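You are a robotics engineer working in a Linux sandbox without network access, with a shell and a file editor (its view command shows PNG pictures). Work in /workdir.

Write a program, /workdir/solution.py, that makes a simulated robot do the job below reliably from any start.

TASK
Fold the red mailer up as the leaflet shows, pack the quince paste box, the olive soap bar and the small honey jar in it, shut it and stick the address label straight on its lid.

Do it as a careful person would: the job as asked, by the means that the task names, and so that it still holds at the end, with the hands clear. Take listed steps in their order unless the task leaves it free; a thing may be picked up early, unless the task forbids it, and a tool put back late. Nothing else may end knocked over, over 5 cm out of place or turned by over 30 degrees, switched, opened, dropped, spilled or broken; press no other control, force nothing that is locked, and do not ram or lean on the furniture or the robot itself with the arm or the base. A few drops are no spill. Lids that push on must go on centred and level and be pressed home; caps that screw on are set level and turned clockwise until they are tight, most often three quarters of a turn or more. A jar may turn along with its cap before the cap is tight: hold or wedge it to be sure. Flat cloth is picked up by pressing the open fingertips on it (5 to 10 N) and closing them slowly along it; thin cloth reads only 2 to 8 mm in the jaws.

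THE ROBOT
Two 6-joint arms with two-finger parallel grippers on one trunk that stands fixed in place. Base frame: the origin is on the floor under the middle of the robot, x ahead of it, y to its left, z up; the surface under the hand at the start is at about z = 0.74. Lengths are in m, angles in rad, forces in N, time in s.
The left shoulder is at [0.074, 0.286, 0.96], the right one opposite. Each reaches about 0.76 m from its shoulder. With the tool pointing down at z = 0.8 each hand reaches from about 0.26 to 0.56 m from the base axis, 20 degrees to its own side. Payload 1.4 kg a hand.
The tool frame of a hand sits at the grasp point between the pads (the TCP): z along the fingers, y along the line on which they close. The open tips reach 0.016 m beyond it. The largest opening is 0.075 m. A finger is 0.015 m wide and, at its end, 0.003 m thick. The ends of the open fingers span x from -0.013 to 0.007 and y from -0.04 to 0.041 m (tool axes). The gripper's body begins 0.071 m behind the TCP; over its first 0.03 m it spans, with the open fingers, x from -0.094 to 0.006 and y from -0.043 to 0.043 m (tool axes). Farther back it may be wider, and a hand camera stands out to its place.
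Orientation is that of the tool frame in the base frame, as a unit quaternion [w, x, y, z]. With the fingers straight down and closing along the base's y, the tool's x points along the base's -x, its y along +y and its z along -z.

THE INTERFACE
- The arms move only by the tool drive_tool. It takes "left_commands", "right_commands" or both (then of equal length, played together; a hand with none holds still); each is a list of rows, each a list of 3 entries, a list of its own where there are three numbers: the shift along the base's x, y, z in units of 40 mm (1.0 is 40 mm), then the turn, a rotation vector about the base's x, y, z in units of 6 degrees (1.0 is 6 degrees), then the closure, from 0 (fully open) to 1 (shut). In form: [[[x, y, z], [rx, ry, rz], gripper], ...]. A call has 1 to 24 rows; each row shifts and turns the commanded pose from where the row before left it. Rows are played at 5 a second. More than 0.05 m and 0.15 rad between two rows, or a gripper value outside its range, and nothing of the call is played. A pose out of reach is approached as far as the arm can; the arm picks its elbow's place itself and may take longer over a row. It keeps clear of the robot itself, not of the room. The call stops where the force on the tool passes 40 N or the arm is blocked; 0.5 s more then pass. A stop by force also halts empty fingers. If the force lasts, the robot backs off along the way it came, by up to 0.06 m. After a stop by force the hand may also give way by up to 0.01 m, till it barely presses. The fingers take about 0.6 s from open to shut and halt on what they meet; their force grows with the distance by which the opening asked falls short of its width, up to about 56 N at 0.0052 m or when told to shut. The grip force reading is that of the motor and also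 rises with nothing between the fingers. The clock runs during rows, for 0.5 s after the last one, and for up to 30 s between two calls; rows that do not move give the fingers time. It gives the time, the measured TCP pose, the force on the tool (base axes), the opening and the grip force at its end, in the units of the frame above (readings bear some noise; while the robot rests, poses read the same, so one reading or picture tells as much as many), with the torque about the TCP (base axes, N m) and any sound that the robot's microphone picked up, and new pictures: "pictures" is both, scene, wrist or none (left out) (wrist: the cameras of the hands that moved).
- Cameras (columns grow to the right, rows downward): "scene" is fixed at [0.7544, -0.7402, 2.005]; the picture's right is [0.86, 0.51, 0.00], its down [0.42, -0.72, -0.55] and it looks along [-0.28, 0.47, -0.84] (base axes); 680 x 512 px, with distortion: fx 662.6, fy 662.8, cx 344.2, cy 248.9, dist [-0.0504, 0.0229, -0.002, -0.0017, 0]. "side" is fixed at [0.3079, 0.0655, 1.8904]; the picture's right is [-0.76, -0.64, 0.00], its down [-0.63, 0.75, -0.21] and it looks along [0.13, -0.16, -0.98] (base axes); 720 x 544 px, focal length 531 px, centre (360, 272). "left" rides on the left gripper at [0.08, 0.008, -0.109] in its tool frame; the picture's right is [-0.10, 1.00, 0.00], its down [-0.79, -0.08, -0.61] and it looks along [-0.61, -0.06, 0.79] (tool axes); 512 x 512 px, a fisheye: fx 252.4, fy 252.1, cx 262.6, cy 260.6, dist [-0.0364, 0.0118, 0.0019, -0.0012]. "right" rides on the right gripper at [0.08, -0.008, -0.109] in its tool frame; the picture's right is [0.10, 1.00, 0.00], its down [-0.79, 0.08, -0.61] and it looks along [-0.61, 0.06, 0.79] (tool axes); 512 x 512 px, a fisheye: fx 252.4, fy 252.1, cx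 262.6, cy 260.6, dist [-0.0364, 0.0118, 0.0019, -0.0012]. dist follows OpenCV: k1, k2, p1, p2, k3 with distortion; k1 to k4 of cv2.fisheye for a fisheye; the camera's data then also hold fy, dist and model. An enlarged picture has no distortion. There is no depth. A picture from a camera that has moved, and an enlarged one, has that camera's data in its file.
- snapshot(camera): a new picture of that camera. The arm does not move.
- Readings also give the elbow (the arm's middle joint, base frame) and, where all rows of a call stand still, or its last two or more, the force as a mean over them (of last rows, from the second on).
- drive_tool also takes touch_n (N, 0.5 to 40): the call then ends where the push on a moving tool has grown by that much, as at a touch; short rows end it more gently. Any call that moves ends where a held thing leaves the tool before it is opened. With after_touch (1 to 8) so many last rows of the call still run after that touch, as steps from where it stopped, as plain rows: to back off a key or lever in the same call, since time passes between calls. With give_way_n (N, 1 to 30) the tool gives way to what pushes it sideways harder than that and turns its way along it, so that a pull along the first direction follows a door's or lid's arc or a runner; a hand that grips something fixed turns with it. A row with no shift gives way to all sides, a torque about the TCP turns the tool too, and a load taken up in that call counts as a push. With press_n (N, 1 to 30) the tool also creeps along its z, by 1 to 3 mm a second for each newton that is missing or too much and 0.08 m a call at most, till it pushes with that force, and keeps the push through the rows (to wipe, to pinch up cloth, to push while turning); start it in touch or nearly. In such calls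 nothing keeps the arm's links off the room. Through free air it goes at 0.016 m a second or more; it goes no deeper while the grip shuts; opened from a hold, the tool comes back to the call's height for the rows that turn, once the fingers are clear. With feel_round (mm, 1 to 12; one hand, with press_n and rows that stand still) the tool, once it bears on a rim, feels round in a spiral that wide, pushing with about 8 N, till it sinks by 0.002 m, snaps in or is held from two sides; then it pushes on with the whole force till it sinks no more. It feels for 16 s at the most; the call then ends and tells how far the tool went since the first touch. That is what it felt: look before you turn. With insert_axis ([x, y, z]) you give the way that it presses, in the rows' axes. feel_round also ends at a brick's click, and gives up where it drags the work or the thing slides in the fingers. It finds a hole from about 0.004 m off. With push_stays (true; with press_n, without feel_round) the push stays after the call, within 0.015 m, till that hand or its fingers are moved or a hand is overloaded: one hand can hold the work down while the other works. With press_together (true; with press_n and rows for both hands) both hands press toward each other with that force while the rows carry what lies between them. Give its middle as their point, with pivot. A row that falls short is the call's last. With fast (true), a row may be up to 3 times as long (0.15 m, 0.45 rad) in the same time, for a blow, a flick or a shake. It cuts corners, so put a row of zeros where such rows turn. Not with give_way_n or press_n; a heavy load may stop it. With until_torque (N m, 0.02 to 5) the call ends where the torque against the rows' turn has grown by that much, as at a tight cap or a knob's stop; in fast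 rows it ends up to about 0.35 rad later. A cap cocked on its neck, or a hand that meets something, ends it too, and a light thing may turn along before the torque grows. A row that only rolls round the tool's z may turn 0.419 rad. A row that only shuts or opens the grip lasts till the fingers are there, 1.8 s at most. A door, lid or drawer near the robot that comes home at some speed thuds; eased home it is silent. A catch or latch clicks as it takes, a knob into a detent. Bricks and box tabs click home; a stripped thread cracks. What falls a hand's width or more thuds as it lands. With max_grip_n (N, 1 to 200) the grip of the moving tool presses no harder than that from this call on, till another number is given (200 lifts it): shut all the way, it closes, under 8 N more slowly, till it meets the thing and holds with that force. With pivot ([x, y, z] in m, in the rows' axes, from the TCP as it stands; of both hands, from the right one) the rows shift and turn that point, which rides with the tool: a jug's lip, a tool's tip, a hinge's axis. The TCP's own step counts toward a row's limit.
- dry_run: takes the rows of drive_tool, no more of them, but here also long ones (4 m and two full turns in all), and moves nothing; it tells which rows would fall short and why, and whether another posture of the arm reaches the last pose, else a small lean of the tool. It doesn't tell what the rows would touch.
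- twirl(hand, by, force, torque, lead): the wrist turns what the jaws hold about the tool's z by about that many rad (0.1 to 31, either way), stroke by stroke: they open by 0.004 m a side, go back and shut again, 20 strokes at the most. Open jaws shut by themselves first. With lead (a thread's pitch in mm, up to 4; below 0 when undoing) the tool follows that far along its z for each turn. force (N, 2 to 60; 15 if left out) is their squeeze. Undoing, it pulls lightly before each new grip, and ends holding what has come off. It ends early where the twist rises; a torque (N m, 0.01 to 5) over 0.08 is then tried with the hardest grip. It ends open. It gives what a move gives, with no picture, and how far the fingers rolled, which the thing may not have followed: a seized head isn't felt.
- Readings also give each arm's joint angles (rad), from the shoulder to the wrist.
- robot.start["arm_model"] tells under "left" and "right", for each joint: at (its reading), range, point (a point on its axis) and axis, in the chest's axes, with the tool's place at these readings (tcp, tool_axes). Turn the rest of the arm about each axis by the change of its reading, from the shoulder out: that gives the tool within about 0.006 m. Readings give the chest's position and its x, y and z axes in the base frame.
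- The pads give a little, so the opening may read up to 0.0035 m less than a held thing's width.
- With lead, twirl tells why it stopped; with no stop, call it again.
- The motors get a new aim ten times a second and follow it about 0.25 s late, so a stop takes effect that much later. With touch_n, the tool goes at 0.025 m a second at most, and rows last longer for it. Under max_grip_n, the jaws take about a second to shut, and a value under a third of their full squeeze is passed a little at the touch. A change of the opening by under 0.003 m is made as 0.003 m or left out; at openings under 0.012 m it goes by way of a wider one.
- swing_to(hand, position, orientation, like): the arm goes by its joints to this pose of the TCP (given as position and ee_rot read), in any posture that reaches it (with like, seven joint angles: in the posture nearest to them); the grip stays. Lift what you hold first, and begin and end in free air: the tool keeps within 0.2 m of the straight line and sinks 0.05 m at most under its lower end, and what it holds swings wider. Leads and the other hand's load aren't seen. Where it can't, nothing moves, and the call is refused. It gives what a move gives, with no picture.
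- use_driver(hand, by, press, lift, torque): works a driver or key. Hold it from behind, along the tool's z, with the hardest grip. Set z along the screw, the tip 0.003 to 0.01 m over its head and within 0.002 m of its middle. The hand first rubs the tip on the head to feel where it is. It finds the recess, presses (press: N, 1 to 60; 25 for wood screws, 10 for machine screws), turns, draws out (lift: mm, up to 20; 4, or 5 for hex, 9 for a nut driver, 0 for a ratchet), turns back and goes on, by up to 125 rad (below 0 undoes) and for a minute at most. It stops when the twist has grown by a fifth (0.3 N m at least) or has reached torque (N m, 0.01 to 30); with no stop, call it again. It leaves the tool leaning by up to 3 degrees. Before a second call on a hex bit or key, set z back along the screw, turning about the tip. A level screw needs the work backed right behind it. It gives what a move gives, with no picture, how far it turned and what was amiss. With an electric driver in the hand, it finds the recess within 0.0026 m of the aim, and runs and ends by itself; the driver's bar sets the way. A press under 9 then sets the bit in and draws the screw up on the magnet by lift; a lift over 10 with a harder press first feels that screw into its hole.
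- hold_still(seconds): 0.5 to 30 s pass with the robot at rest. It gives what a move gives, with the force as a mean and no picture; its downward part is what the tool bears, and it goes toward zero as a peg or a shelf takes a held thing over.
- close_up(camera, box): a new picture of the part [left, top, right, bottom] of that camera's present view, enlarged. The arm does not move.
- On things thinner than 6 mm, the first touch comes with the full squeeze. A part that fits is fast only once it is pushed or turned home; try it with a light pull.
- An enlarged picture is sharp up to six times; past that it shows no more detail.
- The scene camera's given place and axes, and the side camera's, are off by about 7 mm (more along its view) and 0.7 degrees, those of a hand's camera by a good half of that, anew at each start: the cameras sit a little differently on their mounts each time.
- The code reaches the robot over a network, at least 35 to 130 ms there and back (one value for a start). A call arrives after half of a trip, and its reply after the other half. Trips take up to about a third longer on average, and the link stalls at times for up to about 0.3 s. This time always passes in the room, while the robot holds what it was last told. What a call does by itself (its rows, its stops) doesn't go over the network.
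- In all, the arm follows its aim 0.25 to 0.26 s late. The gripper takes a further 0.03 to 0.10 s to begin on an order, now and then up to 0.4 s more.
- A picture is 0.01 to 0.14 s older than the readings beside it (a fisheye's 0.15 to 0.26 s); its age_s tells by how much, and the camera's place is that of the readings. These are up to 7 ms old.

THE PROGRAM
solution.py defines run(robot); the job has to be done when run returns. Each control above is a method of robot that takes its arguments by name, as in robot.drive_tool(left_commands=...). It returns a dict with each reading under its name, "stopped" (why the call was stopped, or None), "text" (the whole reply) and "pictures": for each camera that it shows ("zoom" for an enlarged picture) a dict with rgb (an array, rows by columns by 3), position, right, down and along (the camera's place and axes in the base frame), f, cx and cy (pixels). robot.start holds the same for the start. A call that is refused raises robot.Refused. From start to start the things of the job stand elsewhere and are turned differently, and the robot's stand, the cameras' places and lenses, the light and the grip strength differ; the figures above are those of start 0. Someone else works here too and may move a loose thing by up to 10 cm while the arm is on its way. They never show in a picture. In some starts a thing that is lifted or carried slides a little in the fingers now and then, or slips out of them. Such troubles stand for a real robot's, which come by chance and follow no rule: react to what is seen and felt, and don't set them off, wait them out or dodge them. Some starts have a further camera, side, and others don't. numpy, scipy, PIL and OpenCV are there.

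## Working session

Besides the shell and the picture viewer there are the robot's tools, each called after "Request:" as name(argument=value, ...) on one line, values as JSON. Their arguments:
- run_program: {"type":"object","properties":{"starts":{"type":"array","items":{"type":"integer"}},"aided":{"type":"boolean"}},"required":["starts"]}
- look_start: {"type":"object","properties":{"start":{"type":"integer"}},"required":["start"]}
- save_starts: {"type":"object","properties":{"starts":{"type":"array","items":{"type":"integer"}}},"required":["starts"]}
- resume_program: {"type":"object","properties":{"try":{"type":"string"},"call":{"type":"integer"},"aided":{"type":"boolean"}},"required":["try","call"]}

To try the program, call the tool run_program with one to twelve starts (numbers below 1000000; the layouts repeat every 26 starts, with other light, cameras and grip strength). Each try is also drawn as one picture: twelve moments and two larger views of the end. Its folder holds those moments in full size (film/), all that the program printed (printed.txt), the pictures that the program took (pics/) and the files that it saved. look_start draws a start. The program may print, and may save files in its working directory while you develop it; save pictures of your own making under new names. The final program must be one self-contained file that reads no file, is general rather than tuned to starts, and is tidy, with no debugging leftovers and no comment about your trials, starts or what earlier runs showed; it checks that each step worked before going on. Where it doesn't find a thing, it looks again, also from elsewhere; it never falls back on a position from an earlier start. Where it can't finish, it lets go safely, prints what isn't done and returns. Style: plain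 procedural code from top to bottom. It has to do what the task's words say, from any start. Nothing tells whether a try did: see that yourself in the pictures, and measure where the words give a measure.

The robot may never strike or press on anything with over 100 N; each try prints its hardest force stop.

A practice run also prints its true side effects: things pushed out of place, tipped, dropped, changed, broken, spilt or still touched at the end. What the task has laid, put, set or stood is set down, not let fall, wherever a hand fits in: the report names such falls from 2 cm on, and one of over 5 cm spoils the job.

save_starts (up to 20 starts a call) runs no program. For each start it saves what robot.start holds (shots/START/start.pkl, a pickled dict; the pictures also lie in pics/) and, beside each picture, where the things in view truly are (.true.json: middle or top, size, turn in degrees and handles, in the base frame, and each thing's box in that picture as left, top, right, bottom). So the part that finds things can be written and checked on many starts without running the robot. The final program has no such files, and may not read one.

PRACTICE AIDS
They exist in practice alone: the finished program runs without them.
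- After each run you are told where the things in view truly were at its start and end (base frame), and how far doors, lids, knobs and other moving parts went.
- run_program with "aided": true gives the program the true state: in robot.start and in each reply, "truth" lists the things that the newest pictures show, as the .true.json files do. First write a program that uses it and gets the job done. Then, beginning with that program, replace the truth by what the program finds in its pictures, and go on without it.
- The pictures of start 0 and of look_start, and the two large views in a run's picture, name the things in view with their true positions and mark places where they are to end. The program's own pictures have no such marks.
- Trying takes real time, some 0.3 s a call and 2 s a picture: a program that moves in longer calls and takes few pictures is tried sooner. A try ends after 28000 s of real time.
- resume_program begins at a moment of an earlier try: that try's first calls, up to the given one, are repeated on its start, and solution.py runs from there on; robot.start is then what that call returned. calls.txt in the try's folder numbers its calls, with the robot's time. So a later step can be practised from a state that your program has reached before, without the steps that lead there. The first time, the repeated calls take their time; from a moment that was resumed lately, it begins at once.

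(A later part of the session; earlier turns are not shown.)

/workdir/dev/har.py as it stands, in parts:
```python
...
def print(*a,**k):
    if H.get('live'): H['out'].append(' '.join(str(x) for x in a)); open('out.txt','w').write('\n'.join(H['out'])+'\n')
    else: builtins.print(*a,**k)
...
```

View /tmp/m.png

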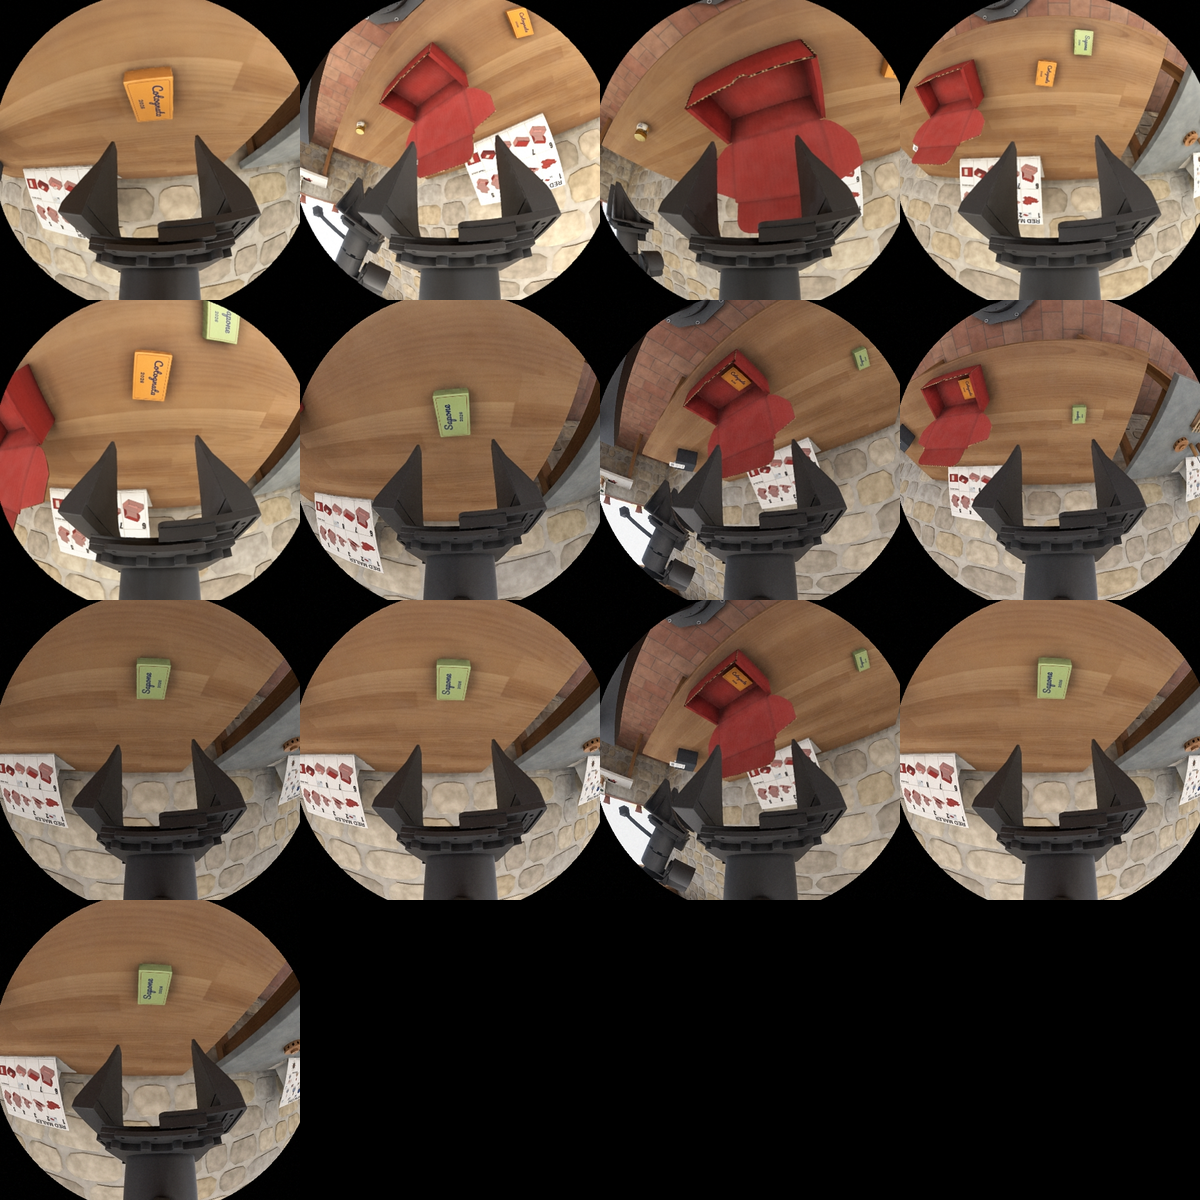

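```bash
cd /workdir; python3 - <<'E'
import ast,re,collections
src=open('solution.py').read(); t=ast.parse(src)
loads=collections.Counter(n.id for n in ast.walk(t) if isinstance(n,ast.Name) and isinstance(n.ctx,ast.Load))
top=[n.name for n in t.body if isinstance(n,(ast.FunctionDef,ast.ClassDef))]+[x.id for n in t.body if isinstance(n,ast.Assign) for tg in n.targets for x in ast.walk(tg) if isinstance(x,ast.Name)]
print('unused top',[n for n in top if not loads[n]]); print('dups',[k for k,v in collections.Counter(top).items() if v>1])
for f in ast.walk(t):
    if isinstance(f,ast.FunctionDef):
        L={n.id for n in ast.walk(f) if isinstance(n,ast.Name) and isinstance(n.ctx,ast.Load)}
        St={n.id for n in ast.walk(f) if isinstance(n,ast.Name) and isinstance(n.ctx,ast.Store)}|{a.arg for a in f.args.args}
        u=St-L-{'_'}
        if u: print(f.name,u)
keys=collections.Counter(re.findall(r"S\['(\w+)'\]",src)); print(keys)
print([ (i+1,len(l)) for i,l in enumerate(src.split('\n')) if len(l)>140])
print([l.strip() for l in src.split('\n') if re.search(r'print\(|open\(|trial|start \d|debug|TODO',l)])
E
sed -n '/^def move_blank/,/^def lock_side/p' src/e_fold.py
```

```text
unused top ['run']
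dups []
Counter({'mailer': 33, 'holder': 18, 'things': 16, 'carried': 12, 'stages': 10, 'reading': 6, 'robot': 6, 'clicks': 5, 'locked': 5, 'packed': 5, 'rounds': 4, 'taken': 3, 'stuck': 3, 'places': 2, 'edges': 2, 'spin': 2, 'label_tries': 2, 'gains': 1, 'left': 1, 'right': 1})
[]
['for trial in best + step, best - step:', 'new = score(trial)', 'best, value = trial, new', 'def footprint(name, place, grown=0.0):', 'solid = lambda place, heights, grown=0.0: [footprint(name, place, grown) + height * Z for height in heights]', "return any(room_gap(stage, where, footprint(name, place, grown)) < 0.005 for stage, where in S['stages'].items())", 'if not in_the_way(name, place, 8) and gap_to_others(name, footprint(name, place)) > gap and \\', 'trials = np.array(list(product(*(np.r_[state[slot], expected[slot], -45:125:15] for slot in group))))', 'states = np.tile(state, (len(trials), 1))', 'states[:, group] = trials', 'outline = footprint(other, next(place for place in places if place is not None), 5)', "print('The hands could not be taken away.')", 'print(f\'Stopped, as {trouble}. Not done: {", ".join(to_do.values())}.\')', "print('The mailer is folded, packed, shut and labelled.')"]
def move_blank():
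    shift, spin = blank_offset()
    if np.linalg.norm(shift) > 0.03 or abs(spin) < 6:
        shift *= min(1, 0.12 / np.linalg.norm(shift))
        slide('left' if spot(*MIDDLE)[1] + shift[1] / 2 > 0 else 'right', spot(*MIDDLE) + 0.003 * Z, shift)
        S['mailer'][:2] += shift[:2]
    else:
        stuck, S['spin'] = abs(spin - S['spin']) < min(8, abs(spin) / 2), spin
        turn_blank(spin, not stuck)
    observe()


# ---------------------------------------------------------------- the front and back walls

def lift_edge(hand, hinge, out, length, R):
    """Gives a flat flap a first bend: one finger pins its crease, the other takes its edge and rolls it up."""
    side, axis, opening = np.sign(R[:, 1] @ out), cross(out, Z), length + 0.01
    inner = corner(np.degrees(np.arcsin(-R[2, 0]))) - side * (opening / 2 + 0.0015) * Y
    pin = hinge - 0.0065 * out + 0.003 * Z
    travel(hand, pin + 0.05 * Z, about(axis, -2.3) @ R, closure(opening / MM), inner)
    move(hand, pin + 0.008 * Z, at=inner, speed=0.1)
    settle(hand)
    follow({hand: [way_point(pin, at=inner)] + [way_point(push=-press * Z, at=inner + side * 0.008 * Y) for press in (2, 5, 20)]},
           speed=0.02)
    inner = inner + side * 0.0025 * Y
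    move(hand, pin, grip=1, at=inner, rest=3, max_grip_n=9)
    caught = width(hand) > length - 0.012
    if caught:
        follow({hand: [way_point(pin, about(axis, degrees) @ R, push=-20 * Z, at=inner) for degrees in (10, 25, 38)]})
        caught = width(hand) > length - 0.012
        follow({hand: [way_point(pin, about(axis, 16) @ R, push=-20 * Z, at=inner)]}, speed=0.15, rest=0)
    move(hand, pin + 0.002 * Z, push=0 * Z, at=inner)
    follow({hand: [way_point(grip=0, at=inner), way_point(pin + 0.02 * Z, at=inner), way_point(pin + 0.06 * Z, R, at=inner)]},
           max_grip_n=200, rest=0)
    return caught


def on_wall(end, x, radius, degrees, roll, moment=0.0):
    """The fingers on the outside of the back (end 1) or front (end -1) wall, so far from its crease."""
    c, s = heading(degrees)
    p = spot(x, end * (61.5 + radius * c + 4.5 * s), max(4, 1.5 + radius * s - 4.5 * c))
    return way_point(p, held(0, 0, -end * roll), 1, way(0, -end * s, c) * moment / (radius * MM))


def overbend(hand, end, x, roll, top):
    """Presses a wall far past upright and keeps it there, so that it springs back to upright."""
    degrees = top - 6
    for _ in range(6):
        follow({hand: [on_wall(end, x, 52, degrees, roll, 0.75)]}, speed=0.08, rest=5)
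        off = tip(hand) - spot(x, end * 61.5, 1.5)
        now = bearing((off @ way(0, end), off[2])) + np.degrees(0.0045 / np.hypot(off @ way(0, end), off[2]))
        degrees = min(degrees + 0.7 * max(0, top - now % 360), top + 25)


def under_tuck(back, lid, tuck, depth, roll, push=0.0):
    """The fingers under the tuck flap, so far in from its edge, with the creases up to there at these angles."""
    normal = heading(back + lid + tuck + 90)
    y, z = (61.5, 1.5) + 63 * heading(back) + 119.7 * heading(back + lid) + (55.7 - depth) * heading(back + lid + tuck) - 4.5 * normal
    return way_point(spot(0, y, max(z, 4)), held(0, 0, -roll), 1, way(0, *normal) * push)


def bend_front():
    caught = lift_edge('right', spot(-30, -61.5), way(0, -1), 0.063, held(0, 22))
    observe({'front': 16 * caught})


def bend_tuck():
    caught = lift_edge('left', spot(0, 244.3), way(0, 1), 0.0557, held(0))
    observe({'tuck': 14 * caught})


def prepare_blank():
    """Keeps the flat blank near its place, and gives the flaps at its two ends a first bend."""
    if not blank_ready(1 + (angle('front') > 5)):
        move_blank()
    elif angle('front') < 10:
        bend_front()
    else:
        bend_tuck()


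def raise_back_wall():
    """The right hand holds the base; the left lifts the lid by the tuck flap, then gets at the wall under it."""
    wall = lambda *values: on_wall(1, 0, *values)
    press_on('right', spot(0, -42, 5), held(0, 0, 52), 16)
    if angle('back') < 20:
        travel('left', spot(0, 315, 50), held(0, 0, -45), 1)
        follow({'left': [wall(250, 3, 45)]}, speed=0.15, rest=0)
        follow({'left': [wall(248, 0, 45), wall(230, 0, 45)]}, speed=0.05, rest=0)
        follow({'left': [under_tuck(*values) for values in ((5, 5, 20, 14, 52, 0.5), (15, 13, 22, 28, 60, 1), (35, 28, 20, 28, 60, 1.5),
                                                            (55, 43, 20, 28, 60, 2), (68, 53, 20, 28, 55, 2))]})
        follow({'left': [under_tuck(55, 43, 20, 28, 60), under_tuck(35, 28, 20, 28, 65), under_tuck(20, 15, 18, 28, 65)]},
               speed=0.2, rest=0)
    else:
        travel('left', spot(0, 320, 60), held(0, 0, -65), 1)
    follow({'left': [wall(130, 16, 65)]}, speed=0.2, rest=0)
    follow({'left': [wall(52, *values) for values in ((18, 65), (40, 65, 0.15), (65, 60, 0.25), (90, 50, 0.35), (110, 42, 0.5),
                                                      (130, 35, 0.6))]}, speed=0.1, rest=0)
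    overbend('left', 1, 0, 30, 166)
    follow({'left': [wall(52, 115, 40), wall(52, 90, 50), wall(52, 60, 60), wall(100, 40, 60),
                     way_point(spot(-40, 220, 110), held(0, 10, -45))]}, speed=0.15, rest=0)
    follow({'right': [way_point(push=0 * Z), way_point(spot(0, -42, 35)), way_point(spot(0, -110, 100))]}, rest=0)
    stow(*HANDS)
    observe({'back': 97, 'lid': -7, 'left back ear': -43, 'right back ear': -43})


def round_the_lid():
    """The left hand's way from behind the upright lid to over the base."""
    return [way_point(spot(-150, 170, 210), held(0, 25, -10), 1), way_point(spot(-150, -25, 210), held(0, 25, 10)),
            way_point(spot(-50, -25, 110))]


def raise_front_wall():
    if angle('front') < 6:
        return bend_front()
    x = 25 + np.clip((S['stages']['flat'][0] - S['mailer'][0]) / MM + 5, 0, 35)
    wall = lambda *values: on_wall(-1, x, *values)
    follow({'left': round_the_lid() + [way_point(spot(x - 75, -20, 70))]}, speed=0.22, rest=0)
    press_on('left', spot(x - 75, 20, 3), held(0, 25, 12), 16, corner(25), 0.027)
    S['holder'] = 'left'
    travel('right', spot(x, -140, 50), held(0, 0, 45), 1)
    follow({'right': [wall(75, 10, 45)]}, speed=0.15, rest=0)
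    follow({'right': [wall(73, 0, 45), wall(54, 0, 45)]}, speed=0.05, rest=0)
    follow({'right': [wall(52, *values) for values in ((20, 50, 0.1), (40, 55, 0.15), (65, 55, 0.25), (90, 55, 0.3), (110, 55, 0.4),
                                                       (130, 55, 0.45))]}, speed=0.1, rest=0)
    overbend('right', -1, x, 50, 170)
    follow({'right': [wall(52, 120, 50), wall(52, 90, 50), wall(60, 60, 45), wall(100, 60, 45)]}, speed=0.15, rest=0)
    follow({'left': [way_point(push=0 * Z), way_point(spot(x - 75, 10, 25))] + round_the_lid()[::-1]}, speed=0.18, rest=0)
    S['holder'] = None
    stow(*HANDS)
    observe({'front': 96, 'left front ear': -44, 'right front ear': -44})


def lies_at(stage):
    return np.linalg.norm(S['mailer'][:2] - S['stages'][stage]) < 0.016 and abs(wrap(S['mailer'][2] + 90)) < 7


def carry(stage):
    """Takes the mailer by its front wall and slides it to its place for a stage, with the lid away from the robot."""
    let_go_of_base()
    on_front = lambda z, opening: way_point(spot(0, -61.5 - 31.5 * heading(angle('front'))[0], z), held(0, 15), closure(opening))
    if wrap(S['mailer'][2]) > -45:
        follow({'left': round_the_lid()}, speed=0.22, rest=0)
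    go_to({'left': on_front(100, 40)})
    follow({'left': [on_front(33, 40)]}, speed=0.1)
    settle('left')
    move('left', grip=1, max_grip_n=15, rest=3)
    if not 0.0012 < width('left') < 0.007:
        raise Balked('the front wall is not in the fingers')
    start, path = S['mailer'][:3].copy(), []
    change = vec(*S['stages'][stage] - start[:2], wrap(-90 - start[2]))
    S['mailer'][SLOT['front']] = 90
    for share in np.linspace(0, 1, 10)[1:]:
        S['mailer'][:3] = start + share * change
        path.append(on_front(33, 0))
    follow({'left': path}, speed=0.12)
    settle('left')
    follow({'left': [on_front(33, 30)]}, max_grip_n=200)
    follow({'left': [on_front(120, 30)]}, rest=0)
    observe()


# ---------------------------------------------------------------- the ears and the side walls
# s is measured from the mailer's middle out to the side of the hand in question.

def at_side(hand, s, y, z):
    return spot(OUT[hand] * s, y, z)


def side_way(hand, v):
    return way(OUT[hand] * v[0], v[1], v[2])


def mirrored(hand, yaw=0, lean=0, roll=0):
    return held(90 + OUT[hand] * yaw, lean, OUT[hand] * roll)


def on_base(hand, z, press=0.0, s=57, y=-6):
    return way_point(at_side(hand, s, y, z), mirrored(hand, -22, 26, 10), 1, -press * Z, corner(26))


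def let_go_of_base():
    hand, S['holder'] = S['holder'], None
    if hand:
        follow({hand: [on_base(hand, 5), on_base(hand, 40, y=-8), on_base(hand, 110, s=62, y=-20), on_base(hand, 130, s=170, y=-25)]},
               speed=0.15, rest=0)
        stow(hand)


def hold_base(hand):
    """Presses the base to the table with this hand, and sees where that has left the mailer."""
    if S['holder'] and (S['holder'] != hand or np.linalg.norm(tip(hand, corner(26)) - on_base(hand, 5)['p']) > 0.01):
        let_go_of_base()
        observe()
    if not S['holder']:
        go_to({hand: on_base(hand, 110, s=62, y=-20)})
        follow({hand: [on_base(hand, 50, y=-8)]})
        settle(hand, within=0.002)
        follow({hand: touch_down(on_base(hand, 3)['p'], 16, corner(26))})
        S['holder'] = hand
        observe()


def bend_inner_wall(hand):
    let_go_of_base()
    caught = lift_edge(hand, at_side(hand, 168, -5, 0), way(OUT[hand], 0), 0.0603, mirrored(hand, 0, 30))
    travel(hand, at_side(hand, 200, -20, 120), mirrored(hand, 0, 20, 10), 1)
    observe({hand + ' inner': 14 * caught})


def on_ear(hand, end, degrees, attitude, push=0.0, off=0.0):
    """The fingers on the outside of a back (end 1) or front (end -1) ear that is turned in by so much."""
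    c, s = heading(np.clip(angle('back' if end > 0 else 'front'), 80, 90))
    up, inward = vec(0, end * c, s), vec(0, -end * s, c)
    c, s = heading(degrees)
    normal, height, radius = inward * c - X * s, np.interp(degrees, (25, 80), (18, 25)), np.interp(degrees, (25, 80), (43, 37))
    p = vec(95, end * 61.5, 1.5) + height * up + radius * (X * c + inward * s) - (off + 6) * normal
    return way_point(at_side(hand, *p), mirrored(hand, *attitude), 1, side_way(hand, normal) * push)


def ears(hand):
    return hand + ' front ear', hand + ' back ear'


def ears_in(hand):
    return min(map(angle, ears(hand))) > 65


def look_at_ears(hand):
    """Measures a side's ears, also from over them: from the side alone, one that stands out is red on red."""
    points = [gaze(at_side(hand, 95, 10, 40), mirrored(hand, 0, lean, 12), 0.22) for lean in (20, 30)]
    point = max(points, key=lambda point: min(10, margin(hand, point['p'], point['R'])))
    observe(dict(zip(ears(hand), (92, 85))), closer={hand: point})


def fold_ears(hand):
    """Sweeps the ears of one side in, each far past square."""
    hold_base(OTHER[hand])
    front, back = (lambda *values, **options: on_ear(hand, -1, *values, **options),
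                   lambda *values, **options: on_ear(hand, 1, *values, **options))
    free = lambda s, y, z, attitude: way_point(at_side(hand, s, y, z), mirrored(hand, *attitude), 1, 0 * Z)
    if angle(hand + ' front ear') <= 65:
        go_to({hand: free(135, -128, 95, (-42, 0, 45))})
        follow({hand: [free(120, -128, 20, (-42, 0, 45))]})
        settle(hand, within=0.002)
        follow({hand: [front(-30, (-45, 0, 45)), front(-5, (-45, 0, 43)),
                       front(25, (-42, 0, 40), 0.3), front(60, (-25, 0, 40), 0.5), front(90, (-15, 3, 42), 1),
                       front(120, (-10, 5, 37), 1), front(150, (-8, 6, 33), 1)]}, rest=12)
        follow({hand: [front(120, (-10, 5, 37)), front(90, (-12, 5, 42), off=8), free(135, -15, 50, (-8, 8, 42))]}, speed=0.18, rest=0)
    if angle(hand + ' back ear') <= 65:
        go_to({hand: free(175, 0, 85, (-5, 15, 45))})
        follow({hand: [free(185, 122, 85, (-5, 24, 50)), free(140, 127, 65, (-5, 23, 50)), free(122, 127, 21, (-5, 22, 50))]}, speed=0.18)
        settle(hand, within=0.002)
        follow({hand: [back(-30, (-5, 16, 48)), back(-5, (-2, 13, 46)), back(25, (-2, 8, 42), 0.3), back(60, (-12, 3, 42), 0.5),
                       back(90, (-25, 0, 43), 1), back(120, (-40, 3, 42), 1), back(159, (-52, 5, 42), 1)]}, rest=12)
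        follow({hand: [back(120, (-40, 0, 42)), back(90, (-25, 0, 45), off=8), free(135, 5, 60, (-20, 5, 42))]}, speed=0.18, rest=0)
    follow({hand: [free(200, 0, 95, (0, 15, 45))]}, speed=0.18, rest=0)
    look_at_ears(hand)


def seat_back_ear(hand):
    """Draws the back wall upright by its ear, which stands too high for the side wall otherwise."""
    at = lambda y, z, opening, push=0 * Z: way_point(at_side(hand, 95, y, z), mirrored(hand, 0, 30, 5), closure(opening), push)
    go_to({hand: at(10, 100, 45)})
    follow({hand: [at(30, 65, 45), at(30, 40, 45)]}, speed=0.1, rest=0)
    follow({hand: [at(30, 40, 0)]}, rest=3, max_grip_n=6)
    follow({hand: [at(24, 29, 0, way(0, -1, -4))]}, speed=0.04, rest=4)
    follow({hand: [at(24, 29, 45)]}, speed=0.05, rest=2, max_grip_n=200)
    follow({hand: [at(10, 100, 45)]}, speed=0.15, rest=0)


def fork(hand, s, z, opening, lean, roll, push=(0, 0)):
    """The hand over a side wall, placed by its inner finger."""
    return way_point(at_side(hand, s, -3, z), mirrored(hand, 0, lean, roll), closure(opening), side_way(hand, (push[0], 0, push[1])),
                     corner(lean) + OUT[hand] * opening / 2 * MM * Y)


def on_inner_wall(outer, curl, radius, off):
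    """A point (s, z) off the back of the inner wall, and the way to push there; curl is its angle to the outer wall."""
    top, normal = np.interp(curl, (0, 45, 130, 180), (0, 10, 85, 95)), heading(outer + curl + 90)
    return (98.3, 1.5) + 63 * heading(outer) + 6.7 * heading(outer + top) + radius * heading(outer + curl) - off * normal, normal


def straddle(hand, outer, curl, radius, height):
    """One finger curls the inner wall over while the other keeps the outer wall up.

    Pushed near its crease and drawn away from it, the wall bends at the first of its two creases, as it has to."""
    p, normal = on_inner_wall(outer, curl, radius, 2.5)
    gap = (98.3, 1.5) + height * heading(outer) - 3 * heading(outer + 90) - p
    push = (45 + curl) / radius
    support = max(0, (170 - push * (p - (98.3, 1.5)) @ heading(outer + curl)) / height)
    return fork(hand, *p, np.linalg.norm(gap), 28, np.clip(-bearing(gap), 6, 58),
                push * (normal + 0.3 * heading(outer + curl)) + support * heading(outer + 90))


def roll_side(hand):
    """Gets under the side flap, raises it and rolls the inner wall over the ears."""
    go_to({hand: fork(hand, 250, 50, 0, 15, 45)})
    follow({hand: [fork(hand, 243, 12, 0, 15, 45)]}, speed=0.15, rest=0)
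    follow({hand: [fork(hand, 241, 4, 0, 15, 45), fork(hand, 220, 4, 0, 15, 45)]}, speed=0.05, rest=0)
    path = []
    for outer, curl, radius, opening, roll, push in ((8, 20, 48, 0, 50, 0.5), (25, 28, 38, 0, 55, 1.2), (45, 32, 30, 0, 55, 1.3),
                                                     (65, 33, 24, 0, 50, 1.5), (66, 33, 24, 52, 50, 1.5)):
        p, normal = on_inner_wall(outer, curl, radius, 4.5)
        path.append(fork(hand, *p, opening, 25, roll, push * normal))
    follow({hand: path[:-1]}, rest=0)
    lag = 0 * Z
    for point in path[-1:] + [straddle(hand, *values) for values in ((82, 36, 23, 45), (92, 48, 22, 45), (92, 72, 23, 42), (92, 98, 26, 40),
                                                                     (91, 124, 31, 37), (89, 150, 36, 33), (89, 168, 38, 29))]:
        follow({hand: [{**point, 'p': point['p'] + lag}]}, speed=0.07, late=True)
        lag = np.clip(lag - 0.7 * (tip(hand, point['at']) - point['p']), -0.015, 0.015)


def lock_side(hand):
```

Request:
run_program(starts=[5259,5260,5261,5262,5263,5264,5265,5266,5272,5275,5280,5281])

```text
start 5259: the program ran to its end; ended at 1662 s after 1011 calls; force stops 0; side effects: none; picture: runs/135_start5259/film.png
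truly, at the start (base frame, m): red mailer middle [0.542, -0.159, 0.741], turned 87.0 degrees; quince paste box middle [0.308, 0.205, 0.749], turned -162.0 degrees; red mailer inside top [0.538, -0.158, 0.743], turned 87.0 degrees; olive soap bar middle [0.444, 0.292, 0.749], turned -176.0 degrees; small honey jar middle [0.346, -0.325, 0.759], turned -85.0 degrees; address label middle [0.515, -0.49, 0.815], turned -86.0 degrees; red mailer left lid wing middle [0.351, -0.258, 0.741], turned to 0.0 degrees (shut 90.0, open 0.0); red mailer right lid wing middle [0.364, -0.037, 0.741], turned to 0.0 degrees (shut 90.0, open 0.0); red mailer tuck flap middle [0.271, -0.142, 0.741], turned to -0.0 degrees (shut 90.0, open 0.0); red mailer lid middle [0.358, -0.148, 0.741], turned to -0.0 degrees (shut 90.0, open 0.0); red mailer left back ear middle [0.444, -0.275, 0.741], turned to 0.0 degrees (shut 90.0, open 0.0); red mailer back wall middle [0.449, -0.153, 0.741], turned to -0.0 degrees (shut 90.0, open 0.0); red mailer right back ear middle [0.458, -0.031, 0.741], turned to 0.0 degrees (shut 90.0, open 0.0); red mailer left outer wall middle [0.535, -0.288, 0.741], turned to 0.0 degrees (shut 90.0, open 0.0); red mailer left wall top middle [0.533, -0.323, 0.741], turned to 0.0 degrees (shut 90.0, open 0.0); red mailer left inner wall middle [0.531, -0.357, 0.741], turned to 0.0 degrees (shut 90.0, open 0.0)
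truly, at the end (base frame, m): red mailer middle [0.428, 0.012, 0.741], turned -58.0 degrees; quince paste box middle [0.406, 0.05, 0.752], turned -149.0 degrees; red mailer inside top [0.432, 0.014, 0.743], turned -58.0 degrees; olive soap bar middle [0.425, -0.018, 0.752], turned 121.0 degrees; small honey jar middle [0.477, -0.004, 0.762], turned -78.0 degrees; address label middle [0.43, 0.012, 0.805], turned -56.0 degrees; red mailer left wall top middle [0.378, 0.093, 0.804], turned to 94.2 degrees (shut 90.0, open 0.0); red mailer left back ear middle [0.407, 0.11, 0.771], turned to 89.6 degrees (shut 90.0, open 0.0); red mailer left outer wall middle [0.377, 0.095, 0.773], turned to 89.6 degrees (shut 90.0, open 0.0); red mailer left lid wing middle [0.383, 0.086, 0.779], turned to 89.0 degrees (shut 90.0, open 0.0); red mailer left inner wall middle [0.38, 0.089, 0.773], turned to 85.2 degrees (shut 90.0, open 0.0); red mailer left front ear middle [0.349, 0.074, 0.772], turned to 89.6 degrees (shut 90.0, open 0.0); red mailer right front ear middle [0.449, -0.087, 0.772], turned to 89.5 degrees (shut 90.0, open 0.0); red mailer right wall top middle [0.479, -0.069, 0.804], turned to 92.9 degrees (shut 90.0, open 0.0); red mailer right outer wall middle [0.48, -0.072, 0.773], turned to 89.6 degrees (shut 90.0, open 0.0); red mailer right lid wing middle [0.475, -0.062, 0.779], turned to 89.0 degrees (shut 90.0, open 0.0)
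truly, parts that move: red mailer left lid wing turns from 90 (shut) to 0 (open) degrees: 0 at the start, -1 to 130 on the way, 89 at the end; red mailer right lid wing turns from 90 (shut) to 0 (open) degrees: 0 at the start, 0 to 130 on the way, 89 at the end; red mailer tuck flap turns from 90 (shut) to 0 (open) degrees: -0 at the start, -0 to 117.5 on the way, 88.1 at the end; red mailer lid turns from 90 (shut) to 0 (open) degrees: -0 at the start, -21.1 to 91.5 on the way, 91.5 at the end; red mailer left back ear turns from 90 (shut) to 0 (open) degrees: 0 at the start, -78.1 to 148.3 on the way, 89.6 at the end; red mailer back wall turns from 90 (shut) to 0 (open) degrees: -0 at the start, -0.1 to 161 on the way, 90.7 at the end; red mailer right back ear turns from 90 (shut) to 0 (open) degrees: 0 at the start, -78.1 to 149.7 on the way, 89.6 at the end; red mailer left outer wall turns from 90 (shut) to 0 (open) degrees: 0 at the start, -0.1 to 90.5 on the way, 89.6 at the end
The mailer is folded, packed, shut and labelled.

start 5260: the program ran to its end; ended at 1665 s after 1014 calls; force stops 0; side effects: none; picture: runs/135_start5260/film.png
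truly, at the start (base frame, m): red mailer middle [0.508, -0.128, 0.741], turned 87.0 degrees; quince paste box middle [0.355, 0.26, 0.749], turned 117.0 degrees; red mailer inside top [0.504, -0.128, 0.743], turned 87.0 degrees; olive soap bar middle [0.458, 0.299, 0.749], turned 117.0 degrees; small honey jar middle [0.291, -0.481, 0.759], turned 89.0 degrees; address label middle [0.378, -0.458, 0.815], turned -102.0 degrees; red mailer left lid wing middle [0.317, -0.23, 0.741], turned to 0.0 degrees (shut 90.0, open 0.0); red mailer right lid wing middle [0.328, -0.009, 0.741], turned to 0.0 degrees (shut 90.0, open 0.0); red mailer left back ear middle [0.41, -0.246, 0.741], turned to 0.0 degrees (shut 90.0, open 0.0); red mailer lid middle [0.323, -0.119, 0.741], turned to -0.0 degrees (shut 90.0, open 0.0); red mailer right back ear middle [0.422, -0.001, 0.741], turned to 0.0 degrees (shut 90.0, open 0.0); red mailer tuck flap middle [0.236, -0.115, 0.741], turned to -0.0 degrees (shut 90.0, open 0.0); red mailer back wall middle [0.415, -0.124, 0.741], turned to -0.0 degrees (shut 90.0, open 0.0); red mailer left outer wall middle [0.502, -0.258, 0.741], turned to 0.0 degrees (shut 90.0, open 0.0); red mailer left wall top middle [0.5, -0.293, 0.741], turned to 0.0 degrees (shut 90.0, open 0.0); red mailer left inner wall middle [0.498, -0.327, 0.741], turned to 0.0 degrees (shut 90.0, open 0.0)
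truly, at the end (base frame, m): red mailer middle [0.447, 0.019, 0.741], turned -54.0 degrees; quince paste box middle [0.422, 0.054, 0.752], turned -146.0 degrees; red mailer inside top [0.45, 0.021, 0.743], turned -54.0 degrees; olive soap bar middle [0.448, -0.013, 0.752], turned 126.0 degrees; small honey jar middle [0.495, 0.002, 0.762], turned -72.0 degrees; address label middle [0.448, 0.016, 0.804], turned -54.0 degrees; label feeder middle [0.417, -0.466, 0.777], turned -102.0 degrees; red mailer left wall top middle [0.391, 0.096, 0.804], turned to 94.0 degrees (shut 90.0, open 0.0); red mailer left back ear middle [0.419, 0.115, 0.771], turned to 89.6 degrees (shut 90.0, open 0.0); red mailer left outer wall middle [0.389, 0.098, 0.773], turned to 89.6 degrees (shut 90.0, open 0.0); red mailer left lid wing middle [0.396, 0.09, 0.779], turned to 89.0 degrees (shut 90.0, open 0.0); red mailer left inner wall middle [0.394, 0.093, 0.773], turned to 85.3 degrees (shut 90.0, open 0.0); red mailer left front ear middle [0.364, 0.075, 0.772], turned to 89.7 degrees (shut 90.0, open 0.0); red mailer right front ear middle [0.475, -0.079, 0.772], turned to 89.5 degrees (shut 90.0, open 0.0); red mailer right wall top middle [0.503, -0.059, 0.804], turned to 93.6 degrees (shut 90.0, open 0.0); red mailer front wall middle [0.397, -0.018, 0.773], turned to 89.4 degrees (shut 90.0, open 0.0)
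truly, parts that move: red mailer left lid wing turns from 90 (shut) to 0 (open) degrees: 0 at the start, -2 to 128.4 on the way, 89 at the end; red mailer right lid wing turns from 90 (shut) to 0 (open) degrees: 0 at the start, 0 to 130.1 on the way, 89 at the end; red mailer left back ear turns from 90 (shut) to 0 (open) degrees: 0 at the start, -77.6 to 147.5 on the way, 89.6 at the end; red mailer lid turns from 90 (shut) to 0 (open) degrees: -0 at the start, -20.3 to 91.3 on the way, 91.3 at the end; red mailer right back ear turns from 90 (shut) to 0 (open) degrees: 0 at the start, -77.6 to 155.6 on the way, 89.6 at the end; red mailer tuck flap turns from 90 (shut) to 0 (open) degrees: -0 at the start, -0 to 121.2 on the way, 88.2 at the end; red mailer back wall turns from 90 (shut) to 0 (open) degrees: -0 at the start, -1.2 to 160.9 on the way, 90.9 at the end; red mailer left outer wall turns from 90 (shut) to 0 (open) degrees: 0 at the start, -0.4 to 90.5 on the way, 89.6 at the end
The mailer is folded, packed, shut and labelled.

start 5261: the program ran to its end; ended at 1543 s after 924 calls; force stops 0; side effects: none; picture: runs/135_start5261/film.png
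truly, at the start (base frame, m): red mailer middle [0.554, -0.001, 0.741], turned 65.0 degrees; quince paste box middle [0.501, 0.35, 0.749], turned 169.0 degrees; red mailer inside top [0.55, 0.0, 0.743], turned 65.0 degrees; olive soap bar middle [0.68, 0.29, 0.749], turned 136.0 degrees; small honey jar middle [0.423, -0.263, 0.759], turned 22.0 degrees; address label middle [0.667, -0.373, 0.815], turned -55.0 degrees; red mailer tuck flap middle [0.308, 0.116, 0.741], turned to -0.0 degrees (shut 90.0, open 0.0); red mailer lid middle [0.387, 0.078, 0.741], turned to -0.0 degrees (shut 90.0, open 0.0); red mailer right lid wing middle [0.434, 0.178, 0.741], turned to 0.0 degrees (shut 90.0, open 0.0); red mailer left lid wing middle [0.339, -0.021, 0.741], turned to 0.0 degrees (shut 90.0, open 0.0); red mailer back wall middle [0.469, 0.039, 0.741], turned to -0.0 degrees (shut 90.0, open 0.0); red mailer right back ear middle [0.523, 0.149, 0.741], turned to 0.0 degrees (shut 90.0, open 0.0); red mailer left back ear middle [0.418, -0.072, 0.741], turned to 0.0 degrees (shut 90.0, open 0.0); red mailer right outer wall middle [0.609, 0.116, 0.741], turned to 0.0 degrees (shut 90.0, open 0.0); red mailer left outer wall middle [0.498, -0.119, 0.741], turned to 0.0 degrees (shut 90.0, open 0.0); red mailer right wall top middle [0.624, 0.148, 0.741], turned to 0.0 degrees (shut 90.0, open 0.0)
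truly, at the end (base frame, m): red mailer middle [0.441, 0.023, 0.741], turned -54.0 degrees; quince paste box middle [0.417, 0.059, 0.752], turned -144.0 degrees; red mailer inside top [0.444, 0.025, 0.743], turned -54.0 degrees; olive soap bar middle [0.443, -0.007, 0.752], turned 126.0 degrees; small honey jar middle [0.488, 0.006, 0.762], turned 52.0 degrees; address label middle [0.444, 0.022, 0.805], turned -52.0 degrees; red mailer left wall top middle [0.385, 0.099, 0.804], turned to 93.9 degrees (shut 90.0, open 0.0); red mailer left back ear middle [0.412, 0.119, 0.771], turned to 89.6 degrees (shut 90.0, open 0.0); red mailer left outer wall middle [0.383, 0.102, 0.773], turned to 89.6 degrees (shut 90.0, open 0.0); red mailer left lid wing middle [0.39, 0.093, 0.779], turned to 89.0 degrees (shut 90.0, open 0.0); red mailer left inner wall middle [0.387, 0.096, 0.773], turned to 85.4 degrees (shut 90.0, open 0.0); red mailer left front ear middle [0.357, 0.079, 0.772], turned to 89.6 degrees (shut 90.0, open 0.0); red mailer right front ear middle [0.47, -0.074, 0.772], turned to 89.5 degrees (shut 90.0, open 0.0); red mailer right wall top middle [0.497, -0.054, 0.804], turned to 94.2 degrees (shut 90.0, open 0.0); red mailer lid middle [0.442, 0.023, 0.802], turned to 91.4 degrees (shut 90.0, open 0.0); red mailer back wall middle [0.49, 0.059, 0.773], turned to 90.8 degrees (shut 90.0, open 0.0)
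truly, parts that move: red mailer tuck flap turns from 90 (shut) to 0 (open) degrees: -0 at the start, -0 to 119.9 on the way, 88.1 at the end; red mailer lid turns from 90 (shut) to 0 (open) degrees: -0 at the start, -19.8 to 91.4 on the way, 91.4 at the end; red mailer right lid wing turns from 90 (shut) to 0 (open) degrees: 0 at the start, -0.4 to 130.3 on the way, 89 at the end; red mailer left lid wing turns from 90 (shut) to 0 (open) degrees: 0 at the start, -1.5 to 129.9 on the way, 89 at the end; red mailer back wall turns from 90 (shut) to 0 (open) degrees: -0 at the start, -0.1 to 161.1 on the way, 90.8 at the end; red mailer right back ear turns from 90 (shut) to 0 (open) degrees: 0 at the start, -78.3 to 153.9 on the way, 89.6 at the end; red mailer left back ear turns from 90 (shut) to 0 (open) degrees: 0 at the start, -78.3 to 148.2 on the way, 89.6 at the end; red mailer right outer wall turns from 90 (shut) to 0 (open) degrees: 0 at the start, -0.1 to 90.4 on the way, 89.6 at the end
The mailer is folded, packed, shut and labelled.

start 5262: the program ran to its end; ended at 1561 s after 957 calls; force stops 0; side effects: none; picture: runs/135_start5262/film.png
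truly, at the start (base frame, m): red mailer middle [0.536, -0.037, 0.741], turned 135.0 degrees; quince paste box middle [0.523, 0.334, 0.749], turned 30.0 degrees; red mailer inside top [0.534, -0.04, 0.743], turned 135.0 degrees; olive soap bar middle [0.349, 0.268, 0.749], turned 70.0 degrees; small honey jar middle [0.338, -0.325, 0.759], turned -6.0 degrees; address label middle [0.462, -0.442, 0.815], turned -67.0 degrees; red mailer lid middle [0.406, -0.168, 0.741], turned to -0.0 degrees (shut 90.0, open 0.0); red mailer tuck flap middle [0.344, -0.23, 0.741], turned to -0.0 degrees (shut 90.0, open 0.0); red mailer right lid wing middle [0.327, -0.09, 0.741], turned to 0.0 degrees (shut 90.0, open 0.0); red mailer back wall middle [0.471, -0.103, 0.741], turned to -0.0 degrees (shut 90.0, open 0.0); red mailer right back ear middle [0.385, -0.016, 0.741], turned to 0.0 degrees (shut 90.0, open 0.0); red mailer left lid wing middle [0.483, -0.247, 0.741], turned to 0.0 degrees (shut 90.0, open 0.0); red mailer right inner wall middle [0.396, 0.103, 0.741], turned to 0.0 degrees (shut 90.0, open 0.0); red mailer left back ear middle [0.558, -0.189, 0.741], turned to 0.0 degrees (shut 90.0, open 0.0); red mailer right wall top middle [0.42, 0.079, 0.741], turned to 0.0 degrees (shut 90.0, open 0.0); red mailer right outer wall middle [0.445, 0.055, 0.741], turned to 0.0 degrees (shut 90.0, open 0.0)
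truly, at the end (base frame, m): red mailer middle [0.423, 0.008, 0.741], turned -58.0 degrees; quince paste box middle [0.401, 0.046, 0.752], turned 31.0 degrees; red mailer inside top [0.426, 0.01, 0.743], turned -58.0 degrees; olive soap bar middle [0.422, -0.024, 0.752], turned 121.0 degrees; small honey jar middle [0.478, -0.009, 0.762], turned 1.0 degrees; address label middle [0.421, 0.003, 0.804], turned -57.0 degrees; red mailer left wall top middle [0.373, 0.089, 0.804], turned to 94.4 degrees (shut 90.0, open 0.0); red mailer left back ear middle [0.402, 0.106, 0.771], turned to 89.6 degrees (shut 90.0, open 0.0); red mailer left outer wall middle [0.371, 0.091, 0.773], turned to 89.6 degrees (shut 90.0, open 0.0); red mailer left lid wing middle [0.378, 0.082, 0.779], turned to 89.0 degrees (shut 90.0, open 0.0); red mailer left inner wall middle [0.375, 0.085, 0.773], turned to 85.0 degrees (shut 90.0, open 0.0); label feeder middle [0.499, -0.426, 0.777], turned -67.0 degrees; red mailer left front ear middle [0.344, 0.071, 0.772], turned to 89.5 degrees (shut 90.0, open 0.0); red mailer right front ear middle [0.444, -0.091, 0.772], turned to 89.5 degrees (shut 90.0, open 0.0); red mailer right wall top middle [0.473, -0.074, 0.804], turned to 92.1 degrees (shut 90.0, open 0.0); red mailer right outer wall middle [0.475, -0.076, 0.773], turned to 89.6 degrees (shut 90.0, open 0.0)
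truly, parts that move: red mailer lid turns from 90 (shut) to 0 (open) degrees: -0 at the start, -20.1 to 91.5 on the way, 91.5 at the end; red mailer tuck flap turns from 90 (shut) to 0 (open) degrees: -0 at the start, -0 to 119.2 on the way, 88.1 at the end; red mailer right lid wing turns from 90 (shut) to 0 (open) degrees: 0 at the start, 0 to 131.2 on the way, 89 at the end; red mailer back wall turns from 90 (shut) to 0 (open) degrees: -0 at the start, -0.1 to 161.3 on the way, 90.7 at the end; red mailer right back ear turns from 90 (shut) to 0 (open) degrees: 0 at the start, -78.9 to 150.2 on the way, 89.6 at the end; red mailer left lid wing turns from 90 (shut) to 0 (open) degrees: 0 at the start, -1.4 to 130.1 on the way, 89 at the end; red mailer right inner wall turns from 90 (shut) to 0 (open) degrees: 0 at the start, 0 to 109.7 on the way, 87.3 at the end; red mailer left back ear turns from 90 (shut) to 0 (open) degrees: 0 at the start, -78.9 to 149.1 on the way, 89.6 at the end
The mailer is folded, packed, shut and labelled.

start 5263: the program ran to its end; ended at 1877 s after 1107 calls; force stops 0; side effects: none; picture: runs/135_start5263/film.png
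truly, at the start (base frame, m): red mailer middle [0.368, -0.014, 0.741], turned 132.0 degrees; quince paste box middle [0.593, 0.25, 0.749], turned -162.0 degrees; red mailer inside top [0.365, -0.017, 0.743], turned 132.0 degrees; olive soap bar middle [0.313, 0.327, 0.749], turned 32.0 degrees; small honey jar middle [0.545, -0.261, 0.759], turned -147.0 degrees; address label middle [0.344, -0.366, 0.815], turned -111.0 degrees; red mailer left lid wing middle [0.304, -0.22, 0.741], turned to 0.0 degrees (shut 90.0, open 0.0); red mailer right outer wall middle [0.281, 0.082, 0.741], turned to 0.0 degrees (shut 90.0, open 0.0); red mailer lid middle [0.231, -0.138, 0.741], turned to -0.0 degrees (shut 90.0, open 0.0); red mailer right front ear middle [0.354, 0.138, 0.741], turned to -0.0 degrees (shut 90.0, open 0.0); red mailer left back ear middle [0.382, -0.167, 0.741], turned to 0.0 degrees (shut 90.0, open 0.0); red mailer right wall top middle [0.258, 0.108, 0.741], turned to 0.0 degrees (shut 90.0, open 0.0); red mailer back wall middle [0.299, -0.077, 0.741], turned to -0.0 degrees (shut 90.0, open 0.0); red mailer right inner wall middle [0.235, 0.134, 0.741], turned to 0.0 degrees (shut 90.0, open 0.0); red mailer tuck flap middle [0.166, -0.196, 0.741], turned to -0.0 degrees (shut 90.0, open 0.0); red mailer right back ear middle [0.218, 0.015, 0.741], turned to 0.0 degrees (shut 90.0, open 0.0)
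truly, at the end (base frame, m): red mailer middle [0.442, 0.019, 0.741], turned -88.0 degrees; quince paste box middle [0.447, 0.067, 0.752], turned -179.0 degrees; olive soap bar middle [0.424, -0.008, 0.752], turned -88.0 degrees; small honey jar middle [0.476, -0.019, 0.762], turned 110.0 degrees; address label middle [0.443, 0.013, 0.805], turned -89.0 degrees; label feeder middle [0.382, -0.381, 0.777], turned -111.0 degrees; red mailer left wall top middle [0.439, 0.115, 0.804], turned to 94.1 degrees (shut 90.0, open 0.0); red mailer left front ear middle [0.405, 0.113, 0.772], turned to 89.5 degrees (shut 90.0, open 0.0); red mailer left outer wall middle [0.439, 0.118, 0.773], turned to 89.6 degrees (shut 90.0, open 0.0); red mailer left lid wing middle [0.44, 0.107, 0.779], turned to 89.0 degrees (shut 90.0, open 0.0); red mailer left inner wall middle [0.439, 0.111, 0.773], turned to 85.2 degrees (shut 90.0, open 0.0); red mailer left back ear middle [0.473, 0.116, 0.771], turned to 89.6 degrees (shut 90.0, open 0.0); red mailer right wall top middle [0.445, -0.076, 0.804], turned to 92.7 degrees (shut 90.0, open 0.0); red mailer right outer wall middle [0.445, -0.079, 0.773], turned to 89.6 degrees (shut 90.0, open 0.0); red mailer right inner wall middle [0.445, -0.072, 0.773], turned to 86.6 degrees (shut 90.0, open 0.0); red mailer right lid wing middle [0.445, -0.068, 0.779], turned to 89.0 degrees (shut 90.0, open 0.0)
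truly, parts that move: red mailer left lid wing turns from 90 (shut) to 0 (open) degrees: 0 at the start, -1.3 to 131.5 on the way, 89 at the end; red mailer right outer wall turns from 90 (shut) to 0 (open) degrees: 0 at the start, -0.1 to 90.4 on the way, 89.6 at the end; red mailer lid turns from 90 (shut) to 0 (open) degrees: -0 at the start, -19.9 to 91.5 on the way, 91.5 at the end; red mailer right front ear turns from 90 (shut) to 0 (open) degrees: -0 at the start, -75.8 to 160.6 on the way, 89.5 at the end; red mailer left back ear turns from 90 (shut) to 0 (open) degrees: 0 at the start, -76.9 to 148.7 on the way, 89.6 at the end; red mailer right wall top turns from 90 (shut) to 0 (open) degrees: 0 at the start, -0.4 to 99.6 on the way, 92.7 at the end; red mailer back wall turns from 90 (shut) to 0 (open) degrees: -0 at the start, -0.2 to 160.6 on the way, 90.7 at the end; red mailer right inner wall turns from 90 (shut) to 0 (open) degrees: 0 at the start, 0 to 111.1 on the way, 86.6 at the end
The mailer is folded, packed, shut and labelled.

start 5264: the program ran to its end; ended at 1721 s after 1012 calls; force stops 0; side effects: none; picture: runs/135_start5264/film.png
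truly, at the start (base frame, m): red mailer middle [0.482, -0.04, 0.741], turned 130.0 degrees; quince paste box middle [0.461, 0.26, 0.749], turned 135.0 degrees; red mailer inside top [0.479, -0.042, 0.743], turned 130.0 degrees; olive soap bar middle [0.297, 0.283, 0.749], turned 57.0 degrees; small honey jar middle [0.417, -0.441, 0.759], turned -49.0 degrees; address label middle [0.523, -0.316, 0.815], turned -128.0 degrees; red mailer right back ear middle [0.333, -0.006, 0.741], turned to 0.0 degrees (shut 90.0, open 0.0); red mailer right inner wall middle [0.353, 0.112, 0.741], turned to 0.0 degrees (shut 90.0, open 0.0); red mailer right wall top middle [0.375, 0.086, 0.741], turned to 0.0 degrees (shut 90.0, open 0.0); red mailer right outer wall middle [0.398, 0.059, 0.741], turned to 0.0 degrees (shut 90.0, open 0.0); red mailer right lid wing middle [0.269, -0.075, 0.741], turned to 0.0 degrees (shut 90.0, open 0.0); red mailer lid middle [0.341, -0.159, 0.741], turned to -0.0 degrees (shut 90.0, open 0.0); red mailer tuck flap middle [0.274, -0.216, 0.741], turned to -0.0 degrees (shut 90.0, open 0.0); red mailer back wall middle [0.411, -0.1, 0.741], turned to -0.0 degrees (shut 90.0, open 0.0); red mailer right front ear middle [0.473, 0.113, 0.741], turned to -0.0 degrees (shut 90.0, open 0.0); red mailer left lid wing middle [0.412, -0.244, 0.741], turned to 0.0 degrees (shut 90.0, open 0.0)
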